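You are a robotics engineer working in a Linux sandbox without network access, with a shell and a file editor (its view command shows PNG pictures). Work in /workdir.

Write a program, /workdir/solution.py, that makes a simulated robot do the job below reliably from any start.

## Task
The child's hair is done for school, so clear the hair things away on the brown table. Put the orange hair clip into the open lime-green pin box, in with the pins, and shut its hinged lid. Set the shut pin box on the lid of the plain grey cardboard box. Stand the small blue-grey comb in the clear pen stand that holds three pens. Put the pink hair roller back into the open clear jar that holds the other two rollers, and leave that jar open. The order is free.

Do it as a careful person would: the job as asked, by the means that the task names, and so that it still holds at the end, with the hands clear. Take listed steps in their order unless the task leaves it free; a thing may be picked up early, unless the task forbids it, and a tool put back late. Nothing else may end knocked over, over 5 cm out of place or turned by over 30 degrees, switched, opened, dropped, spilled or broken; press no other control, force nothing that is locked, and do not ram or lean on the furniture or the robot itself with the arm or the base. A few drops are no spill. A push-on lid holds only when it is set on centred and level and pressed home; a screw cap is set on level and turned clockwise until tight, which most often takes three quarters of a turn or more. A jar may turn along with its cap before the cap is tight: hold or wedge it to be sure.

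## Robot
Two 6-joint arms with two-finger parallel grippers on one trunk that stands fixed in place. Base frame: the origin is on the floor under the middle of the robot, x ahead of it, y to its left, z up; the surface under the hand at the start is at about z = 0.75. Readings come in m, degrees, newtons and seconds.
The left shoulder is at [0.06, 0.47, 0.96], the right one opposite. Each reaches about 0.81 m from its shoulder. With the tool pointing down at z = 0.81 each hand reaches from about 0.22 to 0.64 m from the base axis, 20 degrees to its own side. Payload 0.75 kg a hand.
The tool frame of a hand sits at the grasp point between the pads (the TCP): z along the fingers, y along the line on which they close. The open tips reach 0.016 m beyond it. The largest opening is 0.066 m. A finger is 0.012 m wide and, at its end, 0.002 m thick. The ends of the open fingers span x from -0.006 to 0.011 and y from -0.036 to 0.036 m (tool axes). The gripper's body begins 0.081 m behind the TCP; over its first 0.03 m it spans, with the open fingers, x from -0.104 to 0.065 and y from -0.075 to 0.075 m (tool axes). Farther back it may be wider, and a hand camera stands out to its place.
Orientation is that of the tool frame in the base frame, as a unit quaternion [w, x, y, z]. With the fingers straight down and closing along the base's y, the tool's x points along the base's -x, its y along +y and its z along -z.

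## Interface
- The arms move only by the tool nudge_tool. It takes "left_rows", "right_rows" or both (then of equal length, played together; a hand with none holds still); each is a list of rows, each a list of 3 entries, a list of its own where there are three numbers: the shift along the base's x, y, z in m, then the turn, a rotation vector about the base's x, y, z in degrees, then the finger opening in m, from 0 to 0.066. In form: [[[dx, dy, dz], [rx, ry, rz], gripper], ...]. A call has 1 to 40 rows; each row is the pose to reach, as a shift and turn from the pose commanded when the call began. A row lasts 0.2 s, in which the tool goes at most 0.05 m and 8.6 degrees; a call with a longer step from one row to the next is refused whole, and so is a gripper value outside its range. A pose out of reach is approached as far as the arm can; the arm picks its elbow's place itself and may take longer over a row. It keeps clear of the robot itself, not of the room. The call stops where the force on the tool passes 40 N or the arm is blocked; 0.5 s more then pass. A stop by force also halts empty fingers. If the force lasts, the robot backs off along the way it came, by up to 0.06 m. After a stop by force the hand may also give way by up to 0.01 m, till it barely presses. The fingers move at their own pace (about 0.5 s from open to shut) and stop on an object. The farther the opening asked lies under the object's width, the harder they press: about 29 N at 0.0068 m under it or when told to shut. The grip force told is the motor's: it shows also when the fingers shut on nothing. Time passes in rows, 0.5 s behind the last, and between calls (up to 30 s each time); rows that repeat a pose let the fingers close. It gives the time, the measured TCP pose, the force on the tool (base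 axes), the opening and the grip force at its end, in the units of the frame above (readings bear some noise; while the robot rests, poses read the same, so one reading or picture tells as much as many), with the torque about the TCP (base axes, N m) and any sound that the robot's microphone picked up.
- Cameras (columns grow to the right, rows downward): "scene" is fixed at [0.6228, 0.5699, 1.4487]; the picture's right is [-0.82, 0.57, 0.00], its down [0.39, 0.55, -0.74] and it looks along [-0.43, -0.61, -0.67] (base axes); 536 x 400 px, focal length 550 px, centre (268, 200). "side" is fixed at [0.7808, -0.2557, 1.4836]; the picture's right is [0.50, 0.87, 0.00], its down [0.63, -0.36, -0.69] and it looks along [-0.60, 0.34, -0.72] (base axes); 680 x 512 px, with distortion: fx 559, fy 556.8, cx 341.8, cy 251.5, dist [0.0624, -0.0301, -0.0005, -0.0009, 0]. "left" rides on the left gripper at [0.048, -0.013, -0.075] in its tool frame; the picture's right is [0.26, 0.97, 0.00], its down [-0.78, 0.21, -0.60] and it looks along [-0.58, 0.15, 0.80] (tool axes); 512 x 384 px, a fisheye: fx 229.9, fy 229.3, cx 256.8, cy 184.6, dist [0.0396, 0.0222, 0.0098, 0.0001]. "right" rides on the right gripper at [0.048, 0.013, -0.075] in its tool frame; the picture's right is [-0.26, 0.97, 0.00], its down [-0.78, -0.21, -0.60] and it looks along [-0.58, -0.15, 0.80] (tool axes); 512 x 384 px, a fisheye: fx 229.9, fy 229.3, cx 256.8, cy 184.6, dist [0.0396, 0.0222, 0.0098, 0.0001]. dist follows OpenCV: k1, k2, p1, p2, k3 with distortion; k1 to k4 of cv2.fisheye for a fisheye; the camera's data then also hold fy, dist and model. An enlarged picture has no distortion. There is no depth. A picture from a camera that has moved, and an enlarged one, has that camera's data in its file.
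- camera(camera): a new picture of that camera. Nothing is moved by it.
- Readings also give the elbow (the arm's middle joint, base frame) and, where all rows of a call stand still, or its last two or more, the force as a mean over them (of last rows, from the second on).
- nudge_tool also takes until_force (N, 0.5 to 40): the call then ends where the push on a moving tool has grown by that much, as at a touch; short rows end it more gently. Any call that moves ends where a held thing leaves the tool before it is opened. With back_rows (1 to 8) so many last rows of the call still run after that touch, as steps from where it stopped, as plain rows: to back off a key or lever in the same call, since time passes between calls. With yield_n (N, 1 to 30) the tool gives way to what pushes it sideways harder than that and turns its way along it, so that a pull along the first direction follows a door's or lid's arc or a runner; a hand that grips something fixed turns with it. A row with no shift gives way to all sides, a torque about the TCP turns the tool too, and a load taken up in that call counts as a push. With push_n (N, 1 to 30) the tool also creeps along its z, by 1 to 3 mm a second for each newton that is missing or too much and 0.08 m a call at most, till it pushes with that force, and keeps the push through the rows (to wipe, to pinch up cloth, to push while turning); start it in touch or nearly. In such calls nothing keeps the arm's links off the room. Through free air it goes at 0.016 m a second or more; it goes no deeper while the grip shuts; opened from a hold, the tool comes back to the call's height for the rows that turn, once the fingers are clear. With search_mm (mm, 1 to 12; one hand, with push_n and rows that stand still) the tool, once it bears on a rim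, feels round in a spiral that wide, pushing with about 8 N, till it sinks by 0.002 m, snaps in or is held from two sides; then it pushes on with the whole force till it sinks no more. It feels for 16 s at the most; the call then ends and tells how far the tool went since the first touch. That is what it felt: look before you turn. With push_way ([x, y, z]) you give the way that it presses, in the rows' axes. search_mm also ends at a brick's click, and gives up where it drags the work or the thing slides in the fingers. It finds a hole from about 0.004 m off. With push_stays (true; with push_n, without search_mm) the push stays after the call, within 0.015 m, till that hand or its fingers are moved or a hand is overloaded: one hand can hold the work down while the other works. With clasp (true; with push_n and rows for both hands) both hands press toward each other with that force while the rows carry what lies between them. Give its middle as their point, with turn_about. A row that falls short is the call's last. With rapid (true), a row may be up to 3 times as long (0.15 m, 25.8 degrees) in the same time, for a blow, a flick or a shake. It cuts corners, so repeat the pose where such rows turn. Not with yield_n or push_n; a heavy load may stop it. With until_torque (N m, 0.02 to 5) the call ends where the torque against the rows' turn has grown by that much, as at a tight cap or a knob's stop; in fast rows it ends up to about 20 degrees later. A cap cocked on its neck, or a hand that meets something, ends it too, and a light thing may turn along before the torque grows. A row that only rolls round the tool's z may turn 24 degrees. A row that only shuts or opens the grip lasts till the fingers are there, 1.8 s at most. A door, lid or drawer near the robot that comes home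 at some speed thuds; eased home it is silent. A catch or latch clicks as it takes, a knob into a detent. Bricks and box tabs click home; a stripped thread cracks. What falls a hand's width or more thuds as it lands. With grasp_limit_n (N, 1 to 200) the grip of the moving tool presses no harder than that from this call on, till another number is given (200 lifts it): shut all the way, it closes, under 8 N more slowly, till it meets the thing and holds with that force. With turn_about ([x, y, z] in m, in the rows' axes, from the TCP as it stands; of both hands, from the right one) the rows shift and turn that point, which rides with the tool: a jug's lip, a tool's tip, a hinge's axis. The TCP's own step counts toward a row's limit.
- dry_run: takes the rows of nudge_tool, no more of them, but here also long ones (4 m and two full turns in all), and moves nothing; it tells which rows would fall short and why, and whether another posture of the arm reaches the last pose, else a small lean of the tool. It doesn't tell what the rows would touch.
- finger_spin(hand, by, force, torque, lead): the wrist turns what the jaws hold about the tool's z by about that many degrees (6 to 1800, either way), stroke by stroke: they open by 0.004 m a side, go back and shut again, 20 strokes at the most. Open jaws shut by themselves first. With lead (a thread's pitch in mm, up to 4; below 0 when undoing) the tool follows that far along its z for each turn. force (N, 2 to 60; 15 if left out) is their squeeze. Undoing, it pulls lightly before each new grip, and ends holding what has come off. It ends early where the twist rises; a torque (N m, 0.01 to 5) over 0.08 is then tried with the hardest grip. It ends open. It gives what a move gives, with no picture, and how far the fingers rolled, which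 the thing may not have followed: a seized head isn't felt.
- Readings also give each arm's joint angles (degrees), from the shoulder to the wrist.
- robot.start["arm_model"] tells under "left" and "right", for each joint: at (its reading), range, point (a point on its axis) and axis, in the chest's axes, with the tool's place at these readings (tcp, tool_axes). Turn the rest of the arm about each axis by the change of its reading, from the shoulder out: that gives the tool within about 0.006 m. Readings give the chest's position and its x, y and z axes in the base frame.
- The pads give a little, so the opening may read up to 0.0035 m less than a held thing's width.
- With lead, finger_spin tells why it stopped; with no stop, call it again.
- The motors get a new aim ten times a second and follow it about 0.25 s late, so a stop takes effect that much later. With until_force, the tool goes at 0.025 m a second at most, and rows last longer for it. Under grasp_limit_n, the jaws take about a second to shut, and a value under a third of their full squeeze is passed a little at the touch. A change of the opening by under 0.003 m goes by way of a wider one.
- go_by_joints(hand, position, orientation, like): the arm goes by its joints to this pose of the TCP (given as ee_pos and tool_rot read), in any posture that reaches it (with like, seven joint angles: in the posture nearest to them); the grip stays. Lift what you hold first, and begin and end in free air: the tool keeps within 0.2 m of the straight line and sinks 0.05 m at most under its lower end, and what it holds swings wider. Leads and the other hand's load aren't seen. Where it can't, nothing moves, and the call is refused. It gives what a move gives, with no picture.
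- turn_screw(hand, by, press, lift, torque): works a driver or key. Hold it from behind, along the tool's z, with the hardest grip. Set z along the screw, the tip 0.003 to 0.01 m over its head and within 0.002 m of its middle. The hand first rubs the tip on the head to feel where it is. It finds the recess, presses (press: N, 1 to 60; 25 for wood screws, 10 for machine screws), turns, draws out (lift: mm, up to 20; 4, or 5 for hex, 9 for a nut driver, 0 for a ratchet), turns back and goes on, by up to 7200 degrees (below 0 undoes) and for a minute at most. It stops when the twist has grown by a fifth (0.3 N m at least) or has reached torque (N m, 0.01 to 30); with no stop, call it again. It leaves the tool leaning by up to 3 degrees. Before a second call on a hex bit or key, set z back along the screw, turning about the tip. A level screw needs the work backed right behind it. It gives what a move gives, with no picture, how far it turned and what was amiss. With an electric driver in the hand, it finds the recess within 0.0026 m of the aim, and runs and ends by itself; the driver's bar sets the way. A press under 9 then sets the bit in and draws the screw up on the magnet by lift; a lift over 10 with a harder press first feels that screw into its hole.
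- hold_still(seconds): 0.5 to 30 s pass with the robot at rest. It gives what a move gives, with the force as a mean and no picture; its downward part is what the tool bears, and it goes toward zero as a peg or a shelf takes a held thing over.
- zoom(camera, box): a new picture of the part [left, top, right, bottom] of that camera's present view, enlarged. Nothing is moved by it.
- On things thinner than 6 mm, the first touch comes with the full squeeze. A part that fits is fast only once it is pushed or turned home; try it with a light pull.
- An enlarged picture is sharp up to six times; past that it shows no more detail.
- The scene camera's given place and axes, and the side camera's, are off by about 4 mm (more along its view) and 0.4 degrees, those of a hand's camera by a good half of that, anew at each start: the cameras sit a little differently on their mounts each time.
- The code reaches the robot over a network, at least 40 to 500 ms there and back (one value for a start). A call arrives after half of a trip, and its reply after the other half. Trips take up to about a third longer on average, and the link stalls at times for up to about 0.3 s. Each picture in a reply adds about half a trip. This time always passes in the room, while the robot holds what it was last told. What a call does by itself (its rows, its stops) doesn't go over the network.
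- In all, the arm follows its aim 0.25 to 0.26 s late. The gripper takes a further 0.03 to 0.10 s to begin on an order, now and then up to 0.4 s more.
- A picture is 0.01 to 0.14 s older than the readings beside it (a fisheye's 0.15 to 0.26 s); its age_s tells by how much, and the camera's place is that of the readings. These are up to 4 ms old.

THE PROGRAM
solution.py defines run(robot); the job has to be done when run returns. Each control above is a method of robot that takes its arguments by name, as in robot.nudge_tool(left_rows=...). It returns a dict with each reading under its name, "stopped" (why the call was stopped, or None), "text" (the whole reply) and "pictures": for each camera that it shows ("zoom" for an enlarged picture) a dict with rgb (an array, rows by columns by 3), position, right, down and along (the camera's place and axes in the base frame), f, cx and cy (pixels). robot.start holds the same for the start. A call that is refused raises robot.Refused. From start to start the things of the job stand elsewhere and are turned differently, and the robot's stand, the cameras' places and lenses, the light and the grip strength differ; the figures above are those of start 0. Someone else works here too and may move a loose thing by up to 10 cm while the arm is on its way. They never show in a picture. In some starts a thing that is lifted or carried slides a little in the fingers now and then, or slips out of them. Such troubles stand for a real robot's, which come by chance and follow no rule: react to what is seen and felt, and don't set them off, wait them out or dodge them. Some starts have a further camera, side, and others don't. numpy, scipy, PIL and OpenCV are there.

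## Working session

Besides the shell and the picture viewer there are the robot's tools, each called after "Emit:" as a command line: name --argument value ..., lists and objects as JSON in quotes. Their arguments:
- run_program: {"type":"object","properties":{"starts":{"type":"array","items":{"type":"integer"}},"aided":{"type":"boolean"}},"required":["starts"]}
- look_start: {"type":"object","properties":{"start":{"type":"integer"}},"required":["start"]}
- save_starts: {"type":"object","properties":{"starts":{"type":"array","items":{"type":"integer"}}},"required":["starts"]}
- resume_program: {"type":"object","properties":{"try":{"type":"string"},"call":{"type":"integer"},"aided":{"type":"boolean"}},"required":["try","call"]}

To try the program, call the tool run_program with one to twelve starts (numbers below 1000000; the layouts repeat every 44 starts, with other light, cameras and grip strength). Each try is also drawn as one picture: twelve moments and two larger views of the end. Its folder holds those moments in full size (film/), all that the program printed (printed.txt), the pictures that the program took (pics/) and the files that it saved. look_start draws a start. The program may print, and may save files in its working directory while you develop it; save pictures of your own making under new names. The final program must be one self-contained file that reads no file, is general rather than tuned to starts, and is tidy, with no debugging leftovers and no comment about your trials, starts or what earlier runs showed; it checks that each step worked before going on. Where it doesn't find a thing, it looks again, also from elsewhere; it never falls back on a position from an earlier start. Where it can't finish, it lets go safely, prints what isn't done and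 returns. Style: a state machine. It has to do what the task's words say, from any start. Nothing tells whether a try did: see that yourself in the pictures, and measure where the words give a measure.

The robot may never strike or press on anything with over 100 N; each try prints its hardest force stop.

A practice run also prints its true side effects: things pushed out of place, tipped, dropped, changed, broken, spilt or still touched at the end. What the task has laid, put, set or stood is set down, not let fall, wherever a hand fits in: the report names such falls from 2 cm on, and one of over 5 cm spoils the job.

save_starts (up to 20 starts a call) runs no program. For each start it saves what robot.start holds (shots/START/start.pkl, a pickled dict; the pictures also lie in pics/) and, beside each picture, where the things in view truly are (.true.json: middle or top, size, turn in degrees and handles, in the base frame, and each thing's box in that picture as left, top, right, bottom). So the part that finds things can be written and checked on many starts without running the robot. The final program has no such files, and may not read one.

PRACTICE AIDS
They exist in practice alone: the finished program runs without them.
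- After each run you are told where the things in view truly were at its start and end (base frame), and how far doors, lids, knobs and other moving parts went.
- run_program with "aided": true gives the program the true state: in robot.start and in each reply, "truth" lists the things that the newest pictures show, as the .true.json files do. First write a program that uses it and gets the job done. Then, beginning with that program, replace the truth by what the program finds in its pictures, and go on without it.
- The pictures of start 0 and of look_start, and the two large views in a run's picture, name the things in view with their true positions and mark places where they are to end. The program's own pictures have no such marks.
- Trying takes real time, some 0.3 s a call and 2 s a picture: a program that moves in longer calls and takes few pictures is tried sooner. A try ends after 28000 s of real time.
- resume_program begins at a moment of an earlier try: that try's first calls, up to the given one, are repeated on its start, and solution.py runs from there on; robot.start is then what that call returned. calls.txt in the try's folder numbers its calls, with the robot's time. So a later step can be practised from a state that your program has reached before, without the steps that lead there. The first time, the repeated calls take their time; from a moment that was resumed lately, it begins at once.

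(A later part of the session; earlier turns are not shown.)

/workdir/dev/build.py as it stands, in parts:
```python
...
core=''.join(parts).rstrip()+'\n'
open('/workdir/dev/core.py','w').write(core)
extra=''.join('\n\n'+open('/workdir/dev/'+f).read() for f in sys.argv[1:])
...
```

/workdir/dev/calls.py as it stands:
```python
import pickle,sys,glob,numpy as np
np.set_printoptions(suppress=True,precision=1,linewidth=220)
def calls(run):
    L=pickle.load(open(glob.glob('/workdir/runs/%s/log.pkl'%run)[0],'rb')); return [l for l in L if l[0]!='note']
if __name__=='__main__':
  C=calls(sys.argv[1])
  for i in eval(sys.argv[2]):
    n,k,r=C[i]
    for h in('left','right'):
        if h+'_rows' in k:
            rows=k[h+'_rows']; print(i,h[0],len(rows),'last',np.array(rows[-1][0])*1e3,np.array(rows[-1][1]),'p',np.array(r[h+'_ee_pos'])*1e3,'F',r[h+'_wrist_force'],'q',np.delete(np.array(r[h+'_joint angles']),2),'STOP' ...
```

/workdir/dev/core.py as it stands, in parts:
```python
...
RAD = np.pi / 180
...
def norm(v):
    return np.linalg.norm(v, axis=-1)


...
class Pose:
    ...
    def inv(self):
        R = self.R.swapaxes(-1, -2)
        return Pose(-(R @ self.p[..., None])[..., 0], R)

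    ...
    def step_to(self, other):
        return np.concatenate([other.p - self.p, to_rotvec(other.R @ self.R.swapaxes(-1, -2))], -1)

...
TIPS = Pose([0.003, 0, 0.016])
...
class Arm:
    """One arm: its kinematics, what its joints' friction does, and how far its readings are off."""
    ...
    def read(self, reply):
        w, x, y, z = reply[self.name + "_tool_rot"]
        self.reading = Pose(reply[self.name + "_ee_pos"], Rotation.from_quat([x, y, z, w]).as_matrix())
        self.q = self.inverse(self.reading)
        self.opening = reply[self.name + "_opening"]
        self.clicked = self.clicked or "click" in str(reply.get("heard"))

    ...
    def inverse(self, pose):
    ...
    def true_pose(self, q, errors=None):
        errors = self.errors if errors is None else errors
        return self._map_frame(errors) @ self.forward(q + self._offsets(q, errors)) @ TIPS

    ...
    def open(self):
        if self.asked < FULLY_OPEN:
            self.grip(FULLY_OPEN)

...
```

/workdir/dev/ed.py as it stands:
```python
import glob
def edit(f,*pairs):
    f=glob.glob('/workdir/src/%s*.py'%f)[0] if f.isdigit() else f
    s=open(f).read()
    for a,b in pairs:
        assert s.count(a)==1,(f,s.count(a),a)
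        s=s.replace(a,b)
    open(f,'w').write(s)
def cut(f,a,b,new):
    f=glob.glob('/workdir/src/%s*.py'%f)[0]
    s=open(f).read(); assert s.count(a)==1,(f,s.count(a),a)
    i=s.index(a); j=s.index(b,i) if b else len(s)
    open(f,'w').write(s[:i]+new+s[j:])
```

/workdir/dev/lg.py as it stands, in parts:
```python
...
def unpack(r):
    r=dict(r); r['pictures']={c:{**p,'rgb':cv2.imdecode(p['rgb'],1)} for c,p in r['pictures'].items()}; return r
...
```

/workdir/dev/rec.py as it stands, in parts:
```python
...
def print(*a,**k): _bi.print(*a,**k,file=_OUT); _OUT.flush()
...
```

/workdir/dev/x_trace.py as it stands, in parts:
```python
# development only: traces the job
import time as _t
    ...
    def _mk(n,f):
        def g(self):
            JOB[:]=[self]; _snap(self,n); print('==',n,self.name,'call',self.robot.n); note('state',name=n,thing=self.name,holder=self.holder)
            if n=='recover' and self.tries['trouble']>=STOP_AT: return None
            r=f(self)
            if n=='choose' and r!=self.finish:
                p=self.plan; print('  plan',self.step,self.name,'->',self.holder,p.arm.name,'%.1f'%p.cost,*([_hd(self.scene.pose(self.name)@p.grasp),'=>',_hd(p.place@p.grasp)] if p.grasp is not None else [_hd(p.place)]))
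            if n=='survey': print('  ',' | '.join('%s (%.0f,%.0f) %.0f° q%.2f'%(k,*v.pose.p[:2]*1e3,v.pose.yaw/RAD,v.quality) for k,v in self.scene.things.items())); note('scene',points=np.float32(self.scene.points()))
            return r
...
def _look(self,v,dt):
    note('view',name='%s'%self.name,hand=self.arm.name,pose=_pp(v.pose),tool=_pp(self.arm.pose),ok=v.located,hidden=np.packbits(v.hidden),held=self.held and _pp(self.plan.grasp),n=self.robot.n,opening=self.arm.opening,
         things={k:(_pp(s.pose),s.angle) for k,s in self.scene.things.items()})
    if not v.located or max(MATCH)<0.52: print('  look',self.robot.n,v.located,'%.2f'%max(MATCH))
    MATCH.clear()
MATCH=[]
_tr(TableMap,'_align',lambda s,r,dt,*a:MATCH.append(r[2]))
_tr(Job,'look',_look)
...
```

```bash
cd /workdir/dev; python3 - <<'E'
from ed import *
edit('x_trace.py',("MATCH=[]\n","""MATCH=[]; JUMP=[]
_al=Arm.locate
def _locate(self,view,table):
    q=self.inverse(view.pose @ (TIPS @ self.mount).inv()); b=self.true_pose(q); r=_al(self,view,table); d=b.step_to(self.pose); JUMP[:]=[d,b]; return r
Arm.locate=_locate
"""),("    MATCH.clear()\n","    if VERBOSE or (norm(JUMP[0][:3])>0.003 and self.tries['survey'] and self.name and JOBSTATE[0] in('pick','deliver','shut')): print('  jump #%d'%self.robot.n,JUMP[0][:3]*1e3,JUMP[0][3:]/RAD,'m%.2f'%max(MATCH),'elbow %.0f'%(self.arm.q[2]/RAD))\n    MATCH.clear()\n"),
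("JOB=[]\n","JOB=[]; JOBSTATE=['']; VERBOSE=False\n"),("JOB[:]=[self]; _snap","JOB[:]=[self]; JOBSTATE[0]=n; _snap"))
E
cat > replay.py <<'E'
# usage: replay.py RUN [last call]; runs the run's own program with the present trace on the logged replies
import sys,os,pickle,glob
from lg import unpack
from calls import calls
def replay(run,last=10**9,hook=None,own=True):
    C=calls(run); src=open('/workdir/runs/%s/solution.py'%run).read()
    core=src[:src.index('# development only: traces')] if own else open('/workdir/dev/core.py').read()
    G={'__name__':'replayed'}; exec(core+open('/workdir/dev/x_trace.py').read(),G)
    class Done(BaseException): pass
    class Robot:
        Refused=KeyError; n=0; start=unpack(C[0][2]); truth=None
        def __getattr__(s,name):
            def call(**k):
                s.n+=1
                if s.n>min(last,len(C)-1): raise Done
                assert C[s.n][0]==name,(s.n,name,C[s.n][0]); return unpack(C[s.n][2])
            return call
    G['note']=lambda *a,**k:None; G['_snap']=lambda *a:None; G['VERBOSE']=True
    G['np'].set_printoptions(suppress=True,precision=1,linewidth=200)
    if hook: hook(G)
    try: G['run'](Robot())
    except Done: pass
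    return G
if __name__=='__main__': replay(sys.argv[1],int(sys.argv[2]) if len(sys.argv)>2 else 10**9)
E
(python3 replay.py 023_start4 215 > ../v/r4.txt 2>&1 &  python3 replay.py 023_start30 140 > ../v/r30.txt 2>&1; wait); grep -v "^==\|hold\|placing\|plan\|confirm" ../v/r4.txt | cut -c1-110 | tail -n +9; grep "jump\|lowered" ../v/r30.txt | tail -n +8 | head -32
```

```text
  follow stand #20  [ 0. -0.] -0.7° q0.40 
  rings 2 [-15.5   4.4  11.   11. ]
   pin box (580,-158) -153° q0.41 | grey box (600,85) 45° q0.48 | jar (458,28) 0° q0.41 | stand (380,136) 45° 
  jump #24 [ 1.4  0.3 -1.2] [ 0.   0.2 -0. ] m0.70 elbow 62
  follow roller #24  [0.1 0.1] 0.0° q0.56 
  jump #28 [-0.5  0.   1.2] [0. 0. 0.] m0.67 elbow 64
  follow roller #28  [ 0.2 -0.1] 0.0° q0.43 
  lowered #31 err [ 0.2 -1.2 -0.1] 0.2°
  grip #32 21.2 z 50.4
  jump #33 [ 0.3  0.  -1.4] [ 0.   0.1 -0. ] m0.69 elbow 66
  jump #35 [ 0.2 -0.  -1.1] [ 0.  0. -0.] m0.68 elbow 63
  jump #38 [-1.2  0.   0.1] [-0.   0.   0.1] m0.60 elbow 78
  lowered #41 err [-1.4 -1.5 -1.3] 0.2°
  jump #47 [-0.1  1.1  0.2] [-0.1 -0.1  0. ] m0.72 elbow 71
  jump #50 [0.2 0.7 0.1] [-0.1  0.1 -0. ] m0.73 elbow 73
  follow roller #50  [1.2 1.7] 0.0° q0.51 
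  jump #55 [ 0.3 -1.5  0.2] [-0.1 -0.1 -0.1] m0.74 elbow 54
  follow roller #55  [0.  0.1] 0.0° q0.57 
  jump #59 [ 0.8 -0.6  0.5] [-0.1 -0.1  0. ] m0.71 elbow 51
  follow roller #59  [-0.1  0.2] 0.0° q0.54 
  lowered #62 err [ 0.5  0.6 -1.8] 0.2°
  grip #63 20.9 z 49.4
  jump #64 [-0.2  0.3 -1.3] [ 0.1  0.1 -0. ] m0.70 elbow 53
  jump #66 [ 0.  0. -1.] [0. 0. 0.] m0.72 elbow 52
  jump #69 [-0.4  1.   1.4] [-0.1  0.2  0.1] m0.61 elbow 53
  lowered #76 err [ 0.1 -0.9  0.5] 0.1°
  jump #82 [-0.5  0.2  0.5] [-0.  -0.1 -0.2] m0.71 elbow 56
  jump #85 [ 0.7  0.4 -0.4] [ 0. -0.  0.] m0.67 elbow 54
  follow jar #85  [ 3.4 -2.7] 0.0° q0.40 
  rings 3 [  0.8 -13.2   9.4   8.1 -17.6   3.9]
  stowed roller True
  jump #88 [-0.6  1.2 -0.8] [0.2 0.1 0. ] m0.55 elbow 78
  follow comb #88  [-0.4  0.4] 0.3° q0.43 
  look 92 True 0.48
  jump #92 [0.1 0.1 0.7] [-0. -0.  0.] m0.48 elbow 79
  follow comb #92  [-0.1 -0. ] 0.2° q0.48 
  lowered #95 err [ 0.1 -0.1  1.8] 0.2°
  grip #97 28.2 z 2.6
  look 98 False 0.32
  jump #98 [0. 0. 0.] [0. 0. 0.] m0.32 elbow 79
  look 100 True 0.49
  jump #100 [ 0.1 -0.  -1.3] [ 0.  0. -0.] m0.49 elbow 78
  jump #103 [ 0.1 -1.8  1.5] [ 0.2  0.  -0.5] m0.79 elbow 75
  lowered #109 err [-0.5  1.2  0.3] 0.3°
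  jump #115 [-0.2  1.1  0.1] [-0.2  0.1  0.2] m0.77 elbow 79
  jump #118 [-0.3 -0.5  0.5] [-0.  0. -0.] m0.81 elbow 80
  follow stand #118  [-0.5 -0.1] 0.1° q0.40 
  stowed comb True
  jump #122 [ 0.7 -2.4  2. ] [ 0.1 -0.2 -0.1] m0.78 elbow 89
  follow clip #122  [0.5 0.3] -1.0° q0.43 
  jump #126 [ 0.6  0.1 -0.8] [ 0.  0. -0.] m0.75 elbow 86
  follow clip #126  [0.2 0. ] -0.4° q0.39 
  lowered #129 err [ 0.7 -0.6  2.8] 0.4°
  grip #131 11.2 z 5.6
  jump #132 [-0.4 -0.1 -1.1] [-0.   0.1  0. ] m0.76 elbow 86
  jump #134 [-0.   0.1 -0.9] [-0.  0. -0.] m0.77 elbow 85
  jump #137 [0.6 1.  1.9] [ 0.1 -0.1  0.1] m0.71 elbow 55
  lowered #140 err [0.7 1.3 0.5] 0.3°
  jump #146 [0.1 0.7 0. ] [-0.1  0.1 -0. ] m0.71 elbow 47
  jump #149 [ 0.2 -0.6 -0.5] [0. 0. 0.] m0.74 elbow 47
  follow pin box #149  [-0.2 -0.6] 1.5° q0.53 lid 102.9
  stowed clip True [-2.7 -0.7  4.1] q0.43
  jump #152 [ 0.5 -1.3 -0.1] [-0.1 -0.1 -0.2] m0.68 elbow 49
  follow pin box #152  [-0.4  0.4] 0.0° q0.50 lid 102.9
  lowered #158 err [2.5 2.  4.1] 0.6°
  jump #165 [-1.   1.1 -0.2] [0.  0.1 0.1] m0.68 elbow 55
  jump #168 [ 0.5  0.  -0.1] [ 0. -0.  0.] m0.72 elbow 54
  follow pin box #168  [-4.8 15.4] -2.0° q0.46 lid -0.3
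  jump #171 [ 0.1 -0.  -0.1] [-0.  0. -0.] m0.76 elbow 57
  follow pin box #171  [0.2 0.2] 0.2° q0.47 lid 0.0
  jump #175 [0.2 0.  0.9] [ 0.  -0.1 -0. ] m0.70 elbow 56
  follow pin box #175  [ 0.3 -0.3] -0.0° q0.41 lid 0.0
  lowered #178 err [-0.3 -0.6 -1.7] 0.5°
  grip #179 56.5 z 8.8
  jump #180 [-0.3 -0.1 -1.1] [-0.1  0.1 -0. ] m0.60 elbow 56
  jump #182 [-0.  -0.1 -0.8] [-0.  0. -0.] m0.72 elbow 55
  jump #185 [-3.   0.9  1. ] [0.1 0.  0.2] m0.72 elbow 78
  lowered #188 err [0.6 0.8 0.9] 0.3°
  jump #193 [ 0.3  0.4 -0.2] [ 0. -0. -0.] m0.67 elbow 53
  jump #196 [-0.2  0.4 -0. ] [-0.1  0.  -0. ] m0.74 elbow 54
  follow pin box #196  [-1.  -1.2] -0.3° q0.51 lid 0.0
  jump #202 [-1.1 -0.4 -0.9] [ 0.1 -0.  -0.1] m0.62 elbow 51
  follow pin box #202  [-0.5  0.8] -0.4° q0.47 lid 0.0
  jump #206 [0.2 0.4 0.1] [ 0. -0.  0.] m0.58 elbow 61
  follow pin box #206  [-0.6 -0.1] -0.2° q0.43 lid 0.0
  lowered #209 err [-0.1  0.4  5.8] 0.4°
  grip #210 59.2 z 18.7
  jump #211 [-0.1  0.  -0.5] [ 0. -0. -0.] m0.55 elbow 62
  jump #213 [-0.1  0.1 -0.6] [0. 0. 0.] m0.58 elbow 61
  jump #21 [ 0.3  0.4 -0.1] [-0. -0.  0.] m0.84 elbow 97
  jump #24 [1.7 0.4 0.9] [-0.  -0.1  0.1] m0.77 elbow 48
  jump #28 [-0.1  0.1  0.7] [-0.1 -0.1 -0. ] m0.72 elbow 32
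  lowered #31 err [-3.   1.  -9.3] 0.7°
  jump #33 [ 0.5 -0.5 -0.3] [ 0. -0. -0.] m0.71 elbow 36
  jump #35 [-0.3  0.5 -1.3] [0.1 0.1 0. ] m0.72 elbow 34
  jump #38 [-0.2  0.   1. ] [-0. -0.  0.] m0.71 elbow 31
  jump #41 [ 0.  -0.2  0.2] [-0. -0. -0.] m0.67 elbow 36
  jump #44 [-0.4  0.9 -0.6] [0. 0. 0.] m0.64 elbow 75
  lowered #47 err [ 1.6 -1.5  3.8] 0.4°
  jump #53 [-0.4 -0.2  0.2] [-0.1  0.   0.1] m0.73 elbow 42
  jump #56 [ 0.4 -0.2  0. ] [ 0. -0.  0.] m0.76 elbow 38
  jump #59 [ 0.1  0.3 -0.3] [ 0.  -0.  -0.1] m0.73 elbow 59
  jump #63 [0.1 0.1 0.4] [-0. -0.  0.] m0.70 elbow 54
  lowered #66 err [ 1.2 -1.3  0.3] 0.4°
  jump #68 [-0.2  0.1 -0.1] [0. 0. 0.] m0.62 elbow 55
  jump #70 [-0.1  0.  -0.3] [-0.  0.  0.] m0.70 elbow 53
  jump #73 [-0.4 -0.1  0.3] [ 0.  -0.  -0.1] m0.70 elbow 74
  lowered #80 err [-0.2  0.8 -1. ] 0.4°
  jump #86 [ 0.4 -0.2  0.4] [0.  0.1 0. ] m0.76 elbow 56
  jump #89 [-0.3 -0.2 -0.4] [ 0.   0.  -0.1] m0.71 elbow 59
  jump #92 [-0.6  0.7  0.4] [ 0.  0. -0.] m0.61 elbow 92
  jump #96 [ 0.2 -0.4  0.1] [-0.1 -0.  -0. ] m0.57 elbow 94
  lowered #99 err [-0.8  0.1  1.3] 0.3°
  jump #102 [-0.1  0.1 -0.1] [ 0. -0. -0.] m0.53 elbow 94
  jump #104 [ 0.1  0.2 -0.5] [0. 0. 0.] m0.63 elbow 94
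  jump #112 [-1.4  0.8 -0.2] [-0.   0.   0.1] m0.85 elbow 62
  jump #114 [ 1.4 -0.  -0.4] [-0.   0.1  0. ] m0.89 elbow 69
  jump #116 [ 0.6 -1.4  1.1] [0.  0.  0.1] m0.88 elbow 121
  jump #119 [ 0.6 -0.5  0.7] [-0.1 -0.   0.1] m0.79 elbow 68
  jump #121 [-0.4  0.2 -0.3] [ 0.   0.  -0.1] m0.88 elbow 75
  jump #123 [ 0.2  0.3 -0.2] [ 0.  -0.1 -0.1] m0.92 elbow 121
```

```bash
cd /workdir/dev; cat > pins.py <<'E'
from calls import *
for run in sys.argv[1:]:
    C=calls(run); last=None; print(run)
    for i,(n,k,r) in enumerate(C):
        T=r.get('truth') or []; b=[t for t in T if t['name']=='pin box']; P=[t for t in T if t['name']=='hair pin']
        if b and len(P)==3:
            b=b[0]; a=np.radians(b['yaw']); R=np.array([[np.cos(a),np.sin(a),0],[-np.sin(a),np.cos(a),0],[0,0,1]])
            now=np.array(sorted([[*(R@(np.array(p['centre'])-b['centre'])*1e3),p['tilt']] for p in P],key=lambda x:x[1]))
            if last is None or np.abs(now-last).max()>3: print(' ',i,now.round().astype(int).tolist(),'box tilt',b['tilt']); last=now
E
python3 pins.py 023_start1 023_start3 023_start30 023_start4 017_start0; sed -n '/== pick clip call 11[67]/,/== choose/p' ../runs/023_start1/out.txt | tail -22; python3 vw.py 023_start1 92:0.14 135:0.12 144:0.12:raw 147:0.12:raw; cp ../v/a.png ../v/b.png;  python3 vw.py 023_start4 206:0.14:raw 211:0.14:raw 69:0.12 85:0.12:jar; python3 -c "
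import cv2,numpy as np; cv2.imwrite('../v/a.png',np.vstack([cv2.imread('../v/b.png'),cv2.imread('../v/a.png')]))"
```

```text
023_start1
  6 [[0, -15, -5, 0], [1, -1, -5, 0], [0, 14, -5, 0]] box tilt 0
  91 [[2, -12, -5, 7], [2, 3, -5, 7], [0, 17, -5, 7]] box tilt 7
  101 [[2, -12, -5, 0], [3, 3, -5, 0], [3, 18, -5, 0]] box tilt 0
  139 [[2, -17, -4, 92], [3, 3, -5, 2], [3, 15, -5, 0]] box tilt 0
  196 [[2, -16, -2, 97], [4, 4, -4, 3], [4, 15, -5, 3]] box tilt 3
023_start3
  23 [[1, -15, -5, 0], [1, -1, -5, 0], [1, 13, -5, 0]] box tilt 0
  257 [[0, -17, -5, 0], [0, -4, -5, 0], [0, 13, -5, 0]] box tilt 0
023_start30
  7 [[0, -15, -5, 0], [1, -1, -5, 0], [1, 14, -5, 0]] box tilt 0
  174 [[0, -15, -5, 8], [0, -1, -5, 8], [0, 13, -5, 8]] box tilt 8
  181 [[0, -15, -5, 3], [0, -1, -5, 3], [-2, 13, -5, 3]] box tilt 3
023_start4
  1 [[-1, -14, -5, 0], [0, 0, -5, 0], [0, 13, -5, 0]] box tilt 0
017_start0
  1 [[0, -15, -5, 0], [0, 0, -5, 0], [0, 13, -5, 0]] box tilt 0
  211 [[1, -11, -5, 0], [1, 2, -5, 0], [0, 17, -5, 0]] box tilt 0
  230 [[0, -11, -7, 5], [0, 3, -5, 5], [0, 16, -4, 5]] box tilt 5
  231 [[2, -16, -18, 37], [0, -11, -15, 37], [2, -7, -12, 37]] box tilt 37
  244 [[1, -17, -16, 30], [1, -13, -13, 30], [2, -9, -11, 30]] box tilt 30
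  248 [[2, -23, -5, 0], [1, -18, -5, 0], [2, -13, -5, 0]] box tilt 0
== pick clip call 117
  follow clip #120  [-0.4  0.2] 0.1° q0.42 
  look 124 True 0.50
  follow clip #124  [-0.   0.5] 0.6° q0.37 
  lowered #127 err [0.7 1.1 0.9] 0.3°
  grip #129 11.4 z 1.8
== deliver clip call 131
  hold #132  11.4 q 0.39 0.40 0.39 [-0.8 -0.3  2.7] 1.0°
  placing pin box (400,-103,8) tilt 10 az -160 cam up rel [0. 0. 7.] 0.0s
  look 135 False 0.38
  hold #135  11.4 q 0.28 0.33 0.34 [-1.9 -0.8  6.5] 3.8°
  confirm pin box True [-1.   0.3] q0.45
  placing pin box (399,-103,8) tilt 10 az -160 cam up rel [0. 0. 7.] 0.0s
  lowered #138 err [-0.1 -1.3 -1. ] 0.2°
   >> #138-139 pin box [ 1. -5.  0.] yaw 156.0 155.0 tilt 0
== verify clip call 141
  follow pin box #147  [ 1.8 -6.1] -0.4° q0.47 lid 102.7
  stowed clip True [1.8 1.6 4.8] q0.38
== choose clip call 147
```

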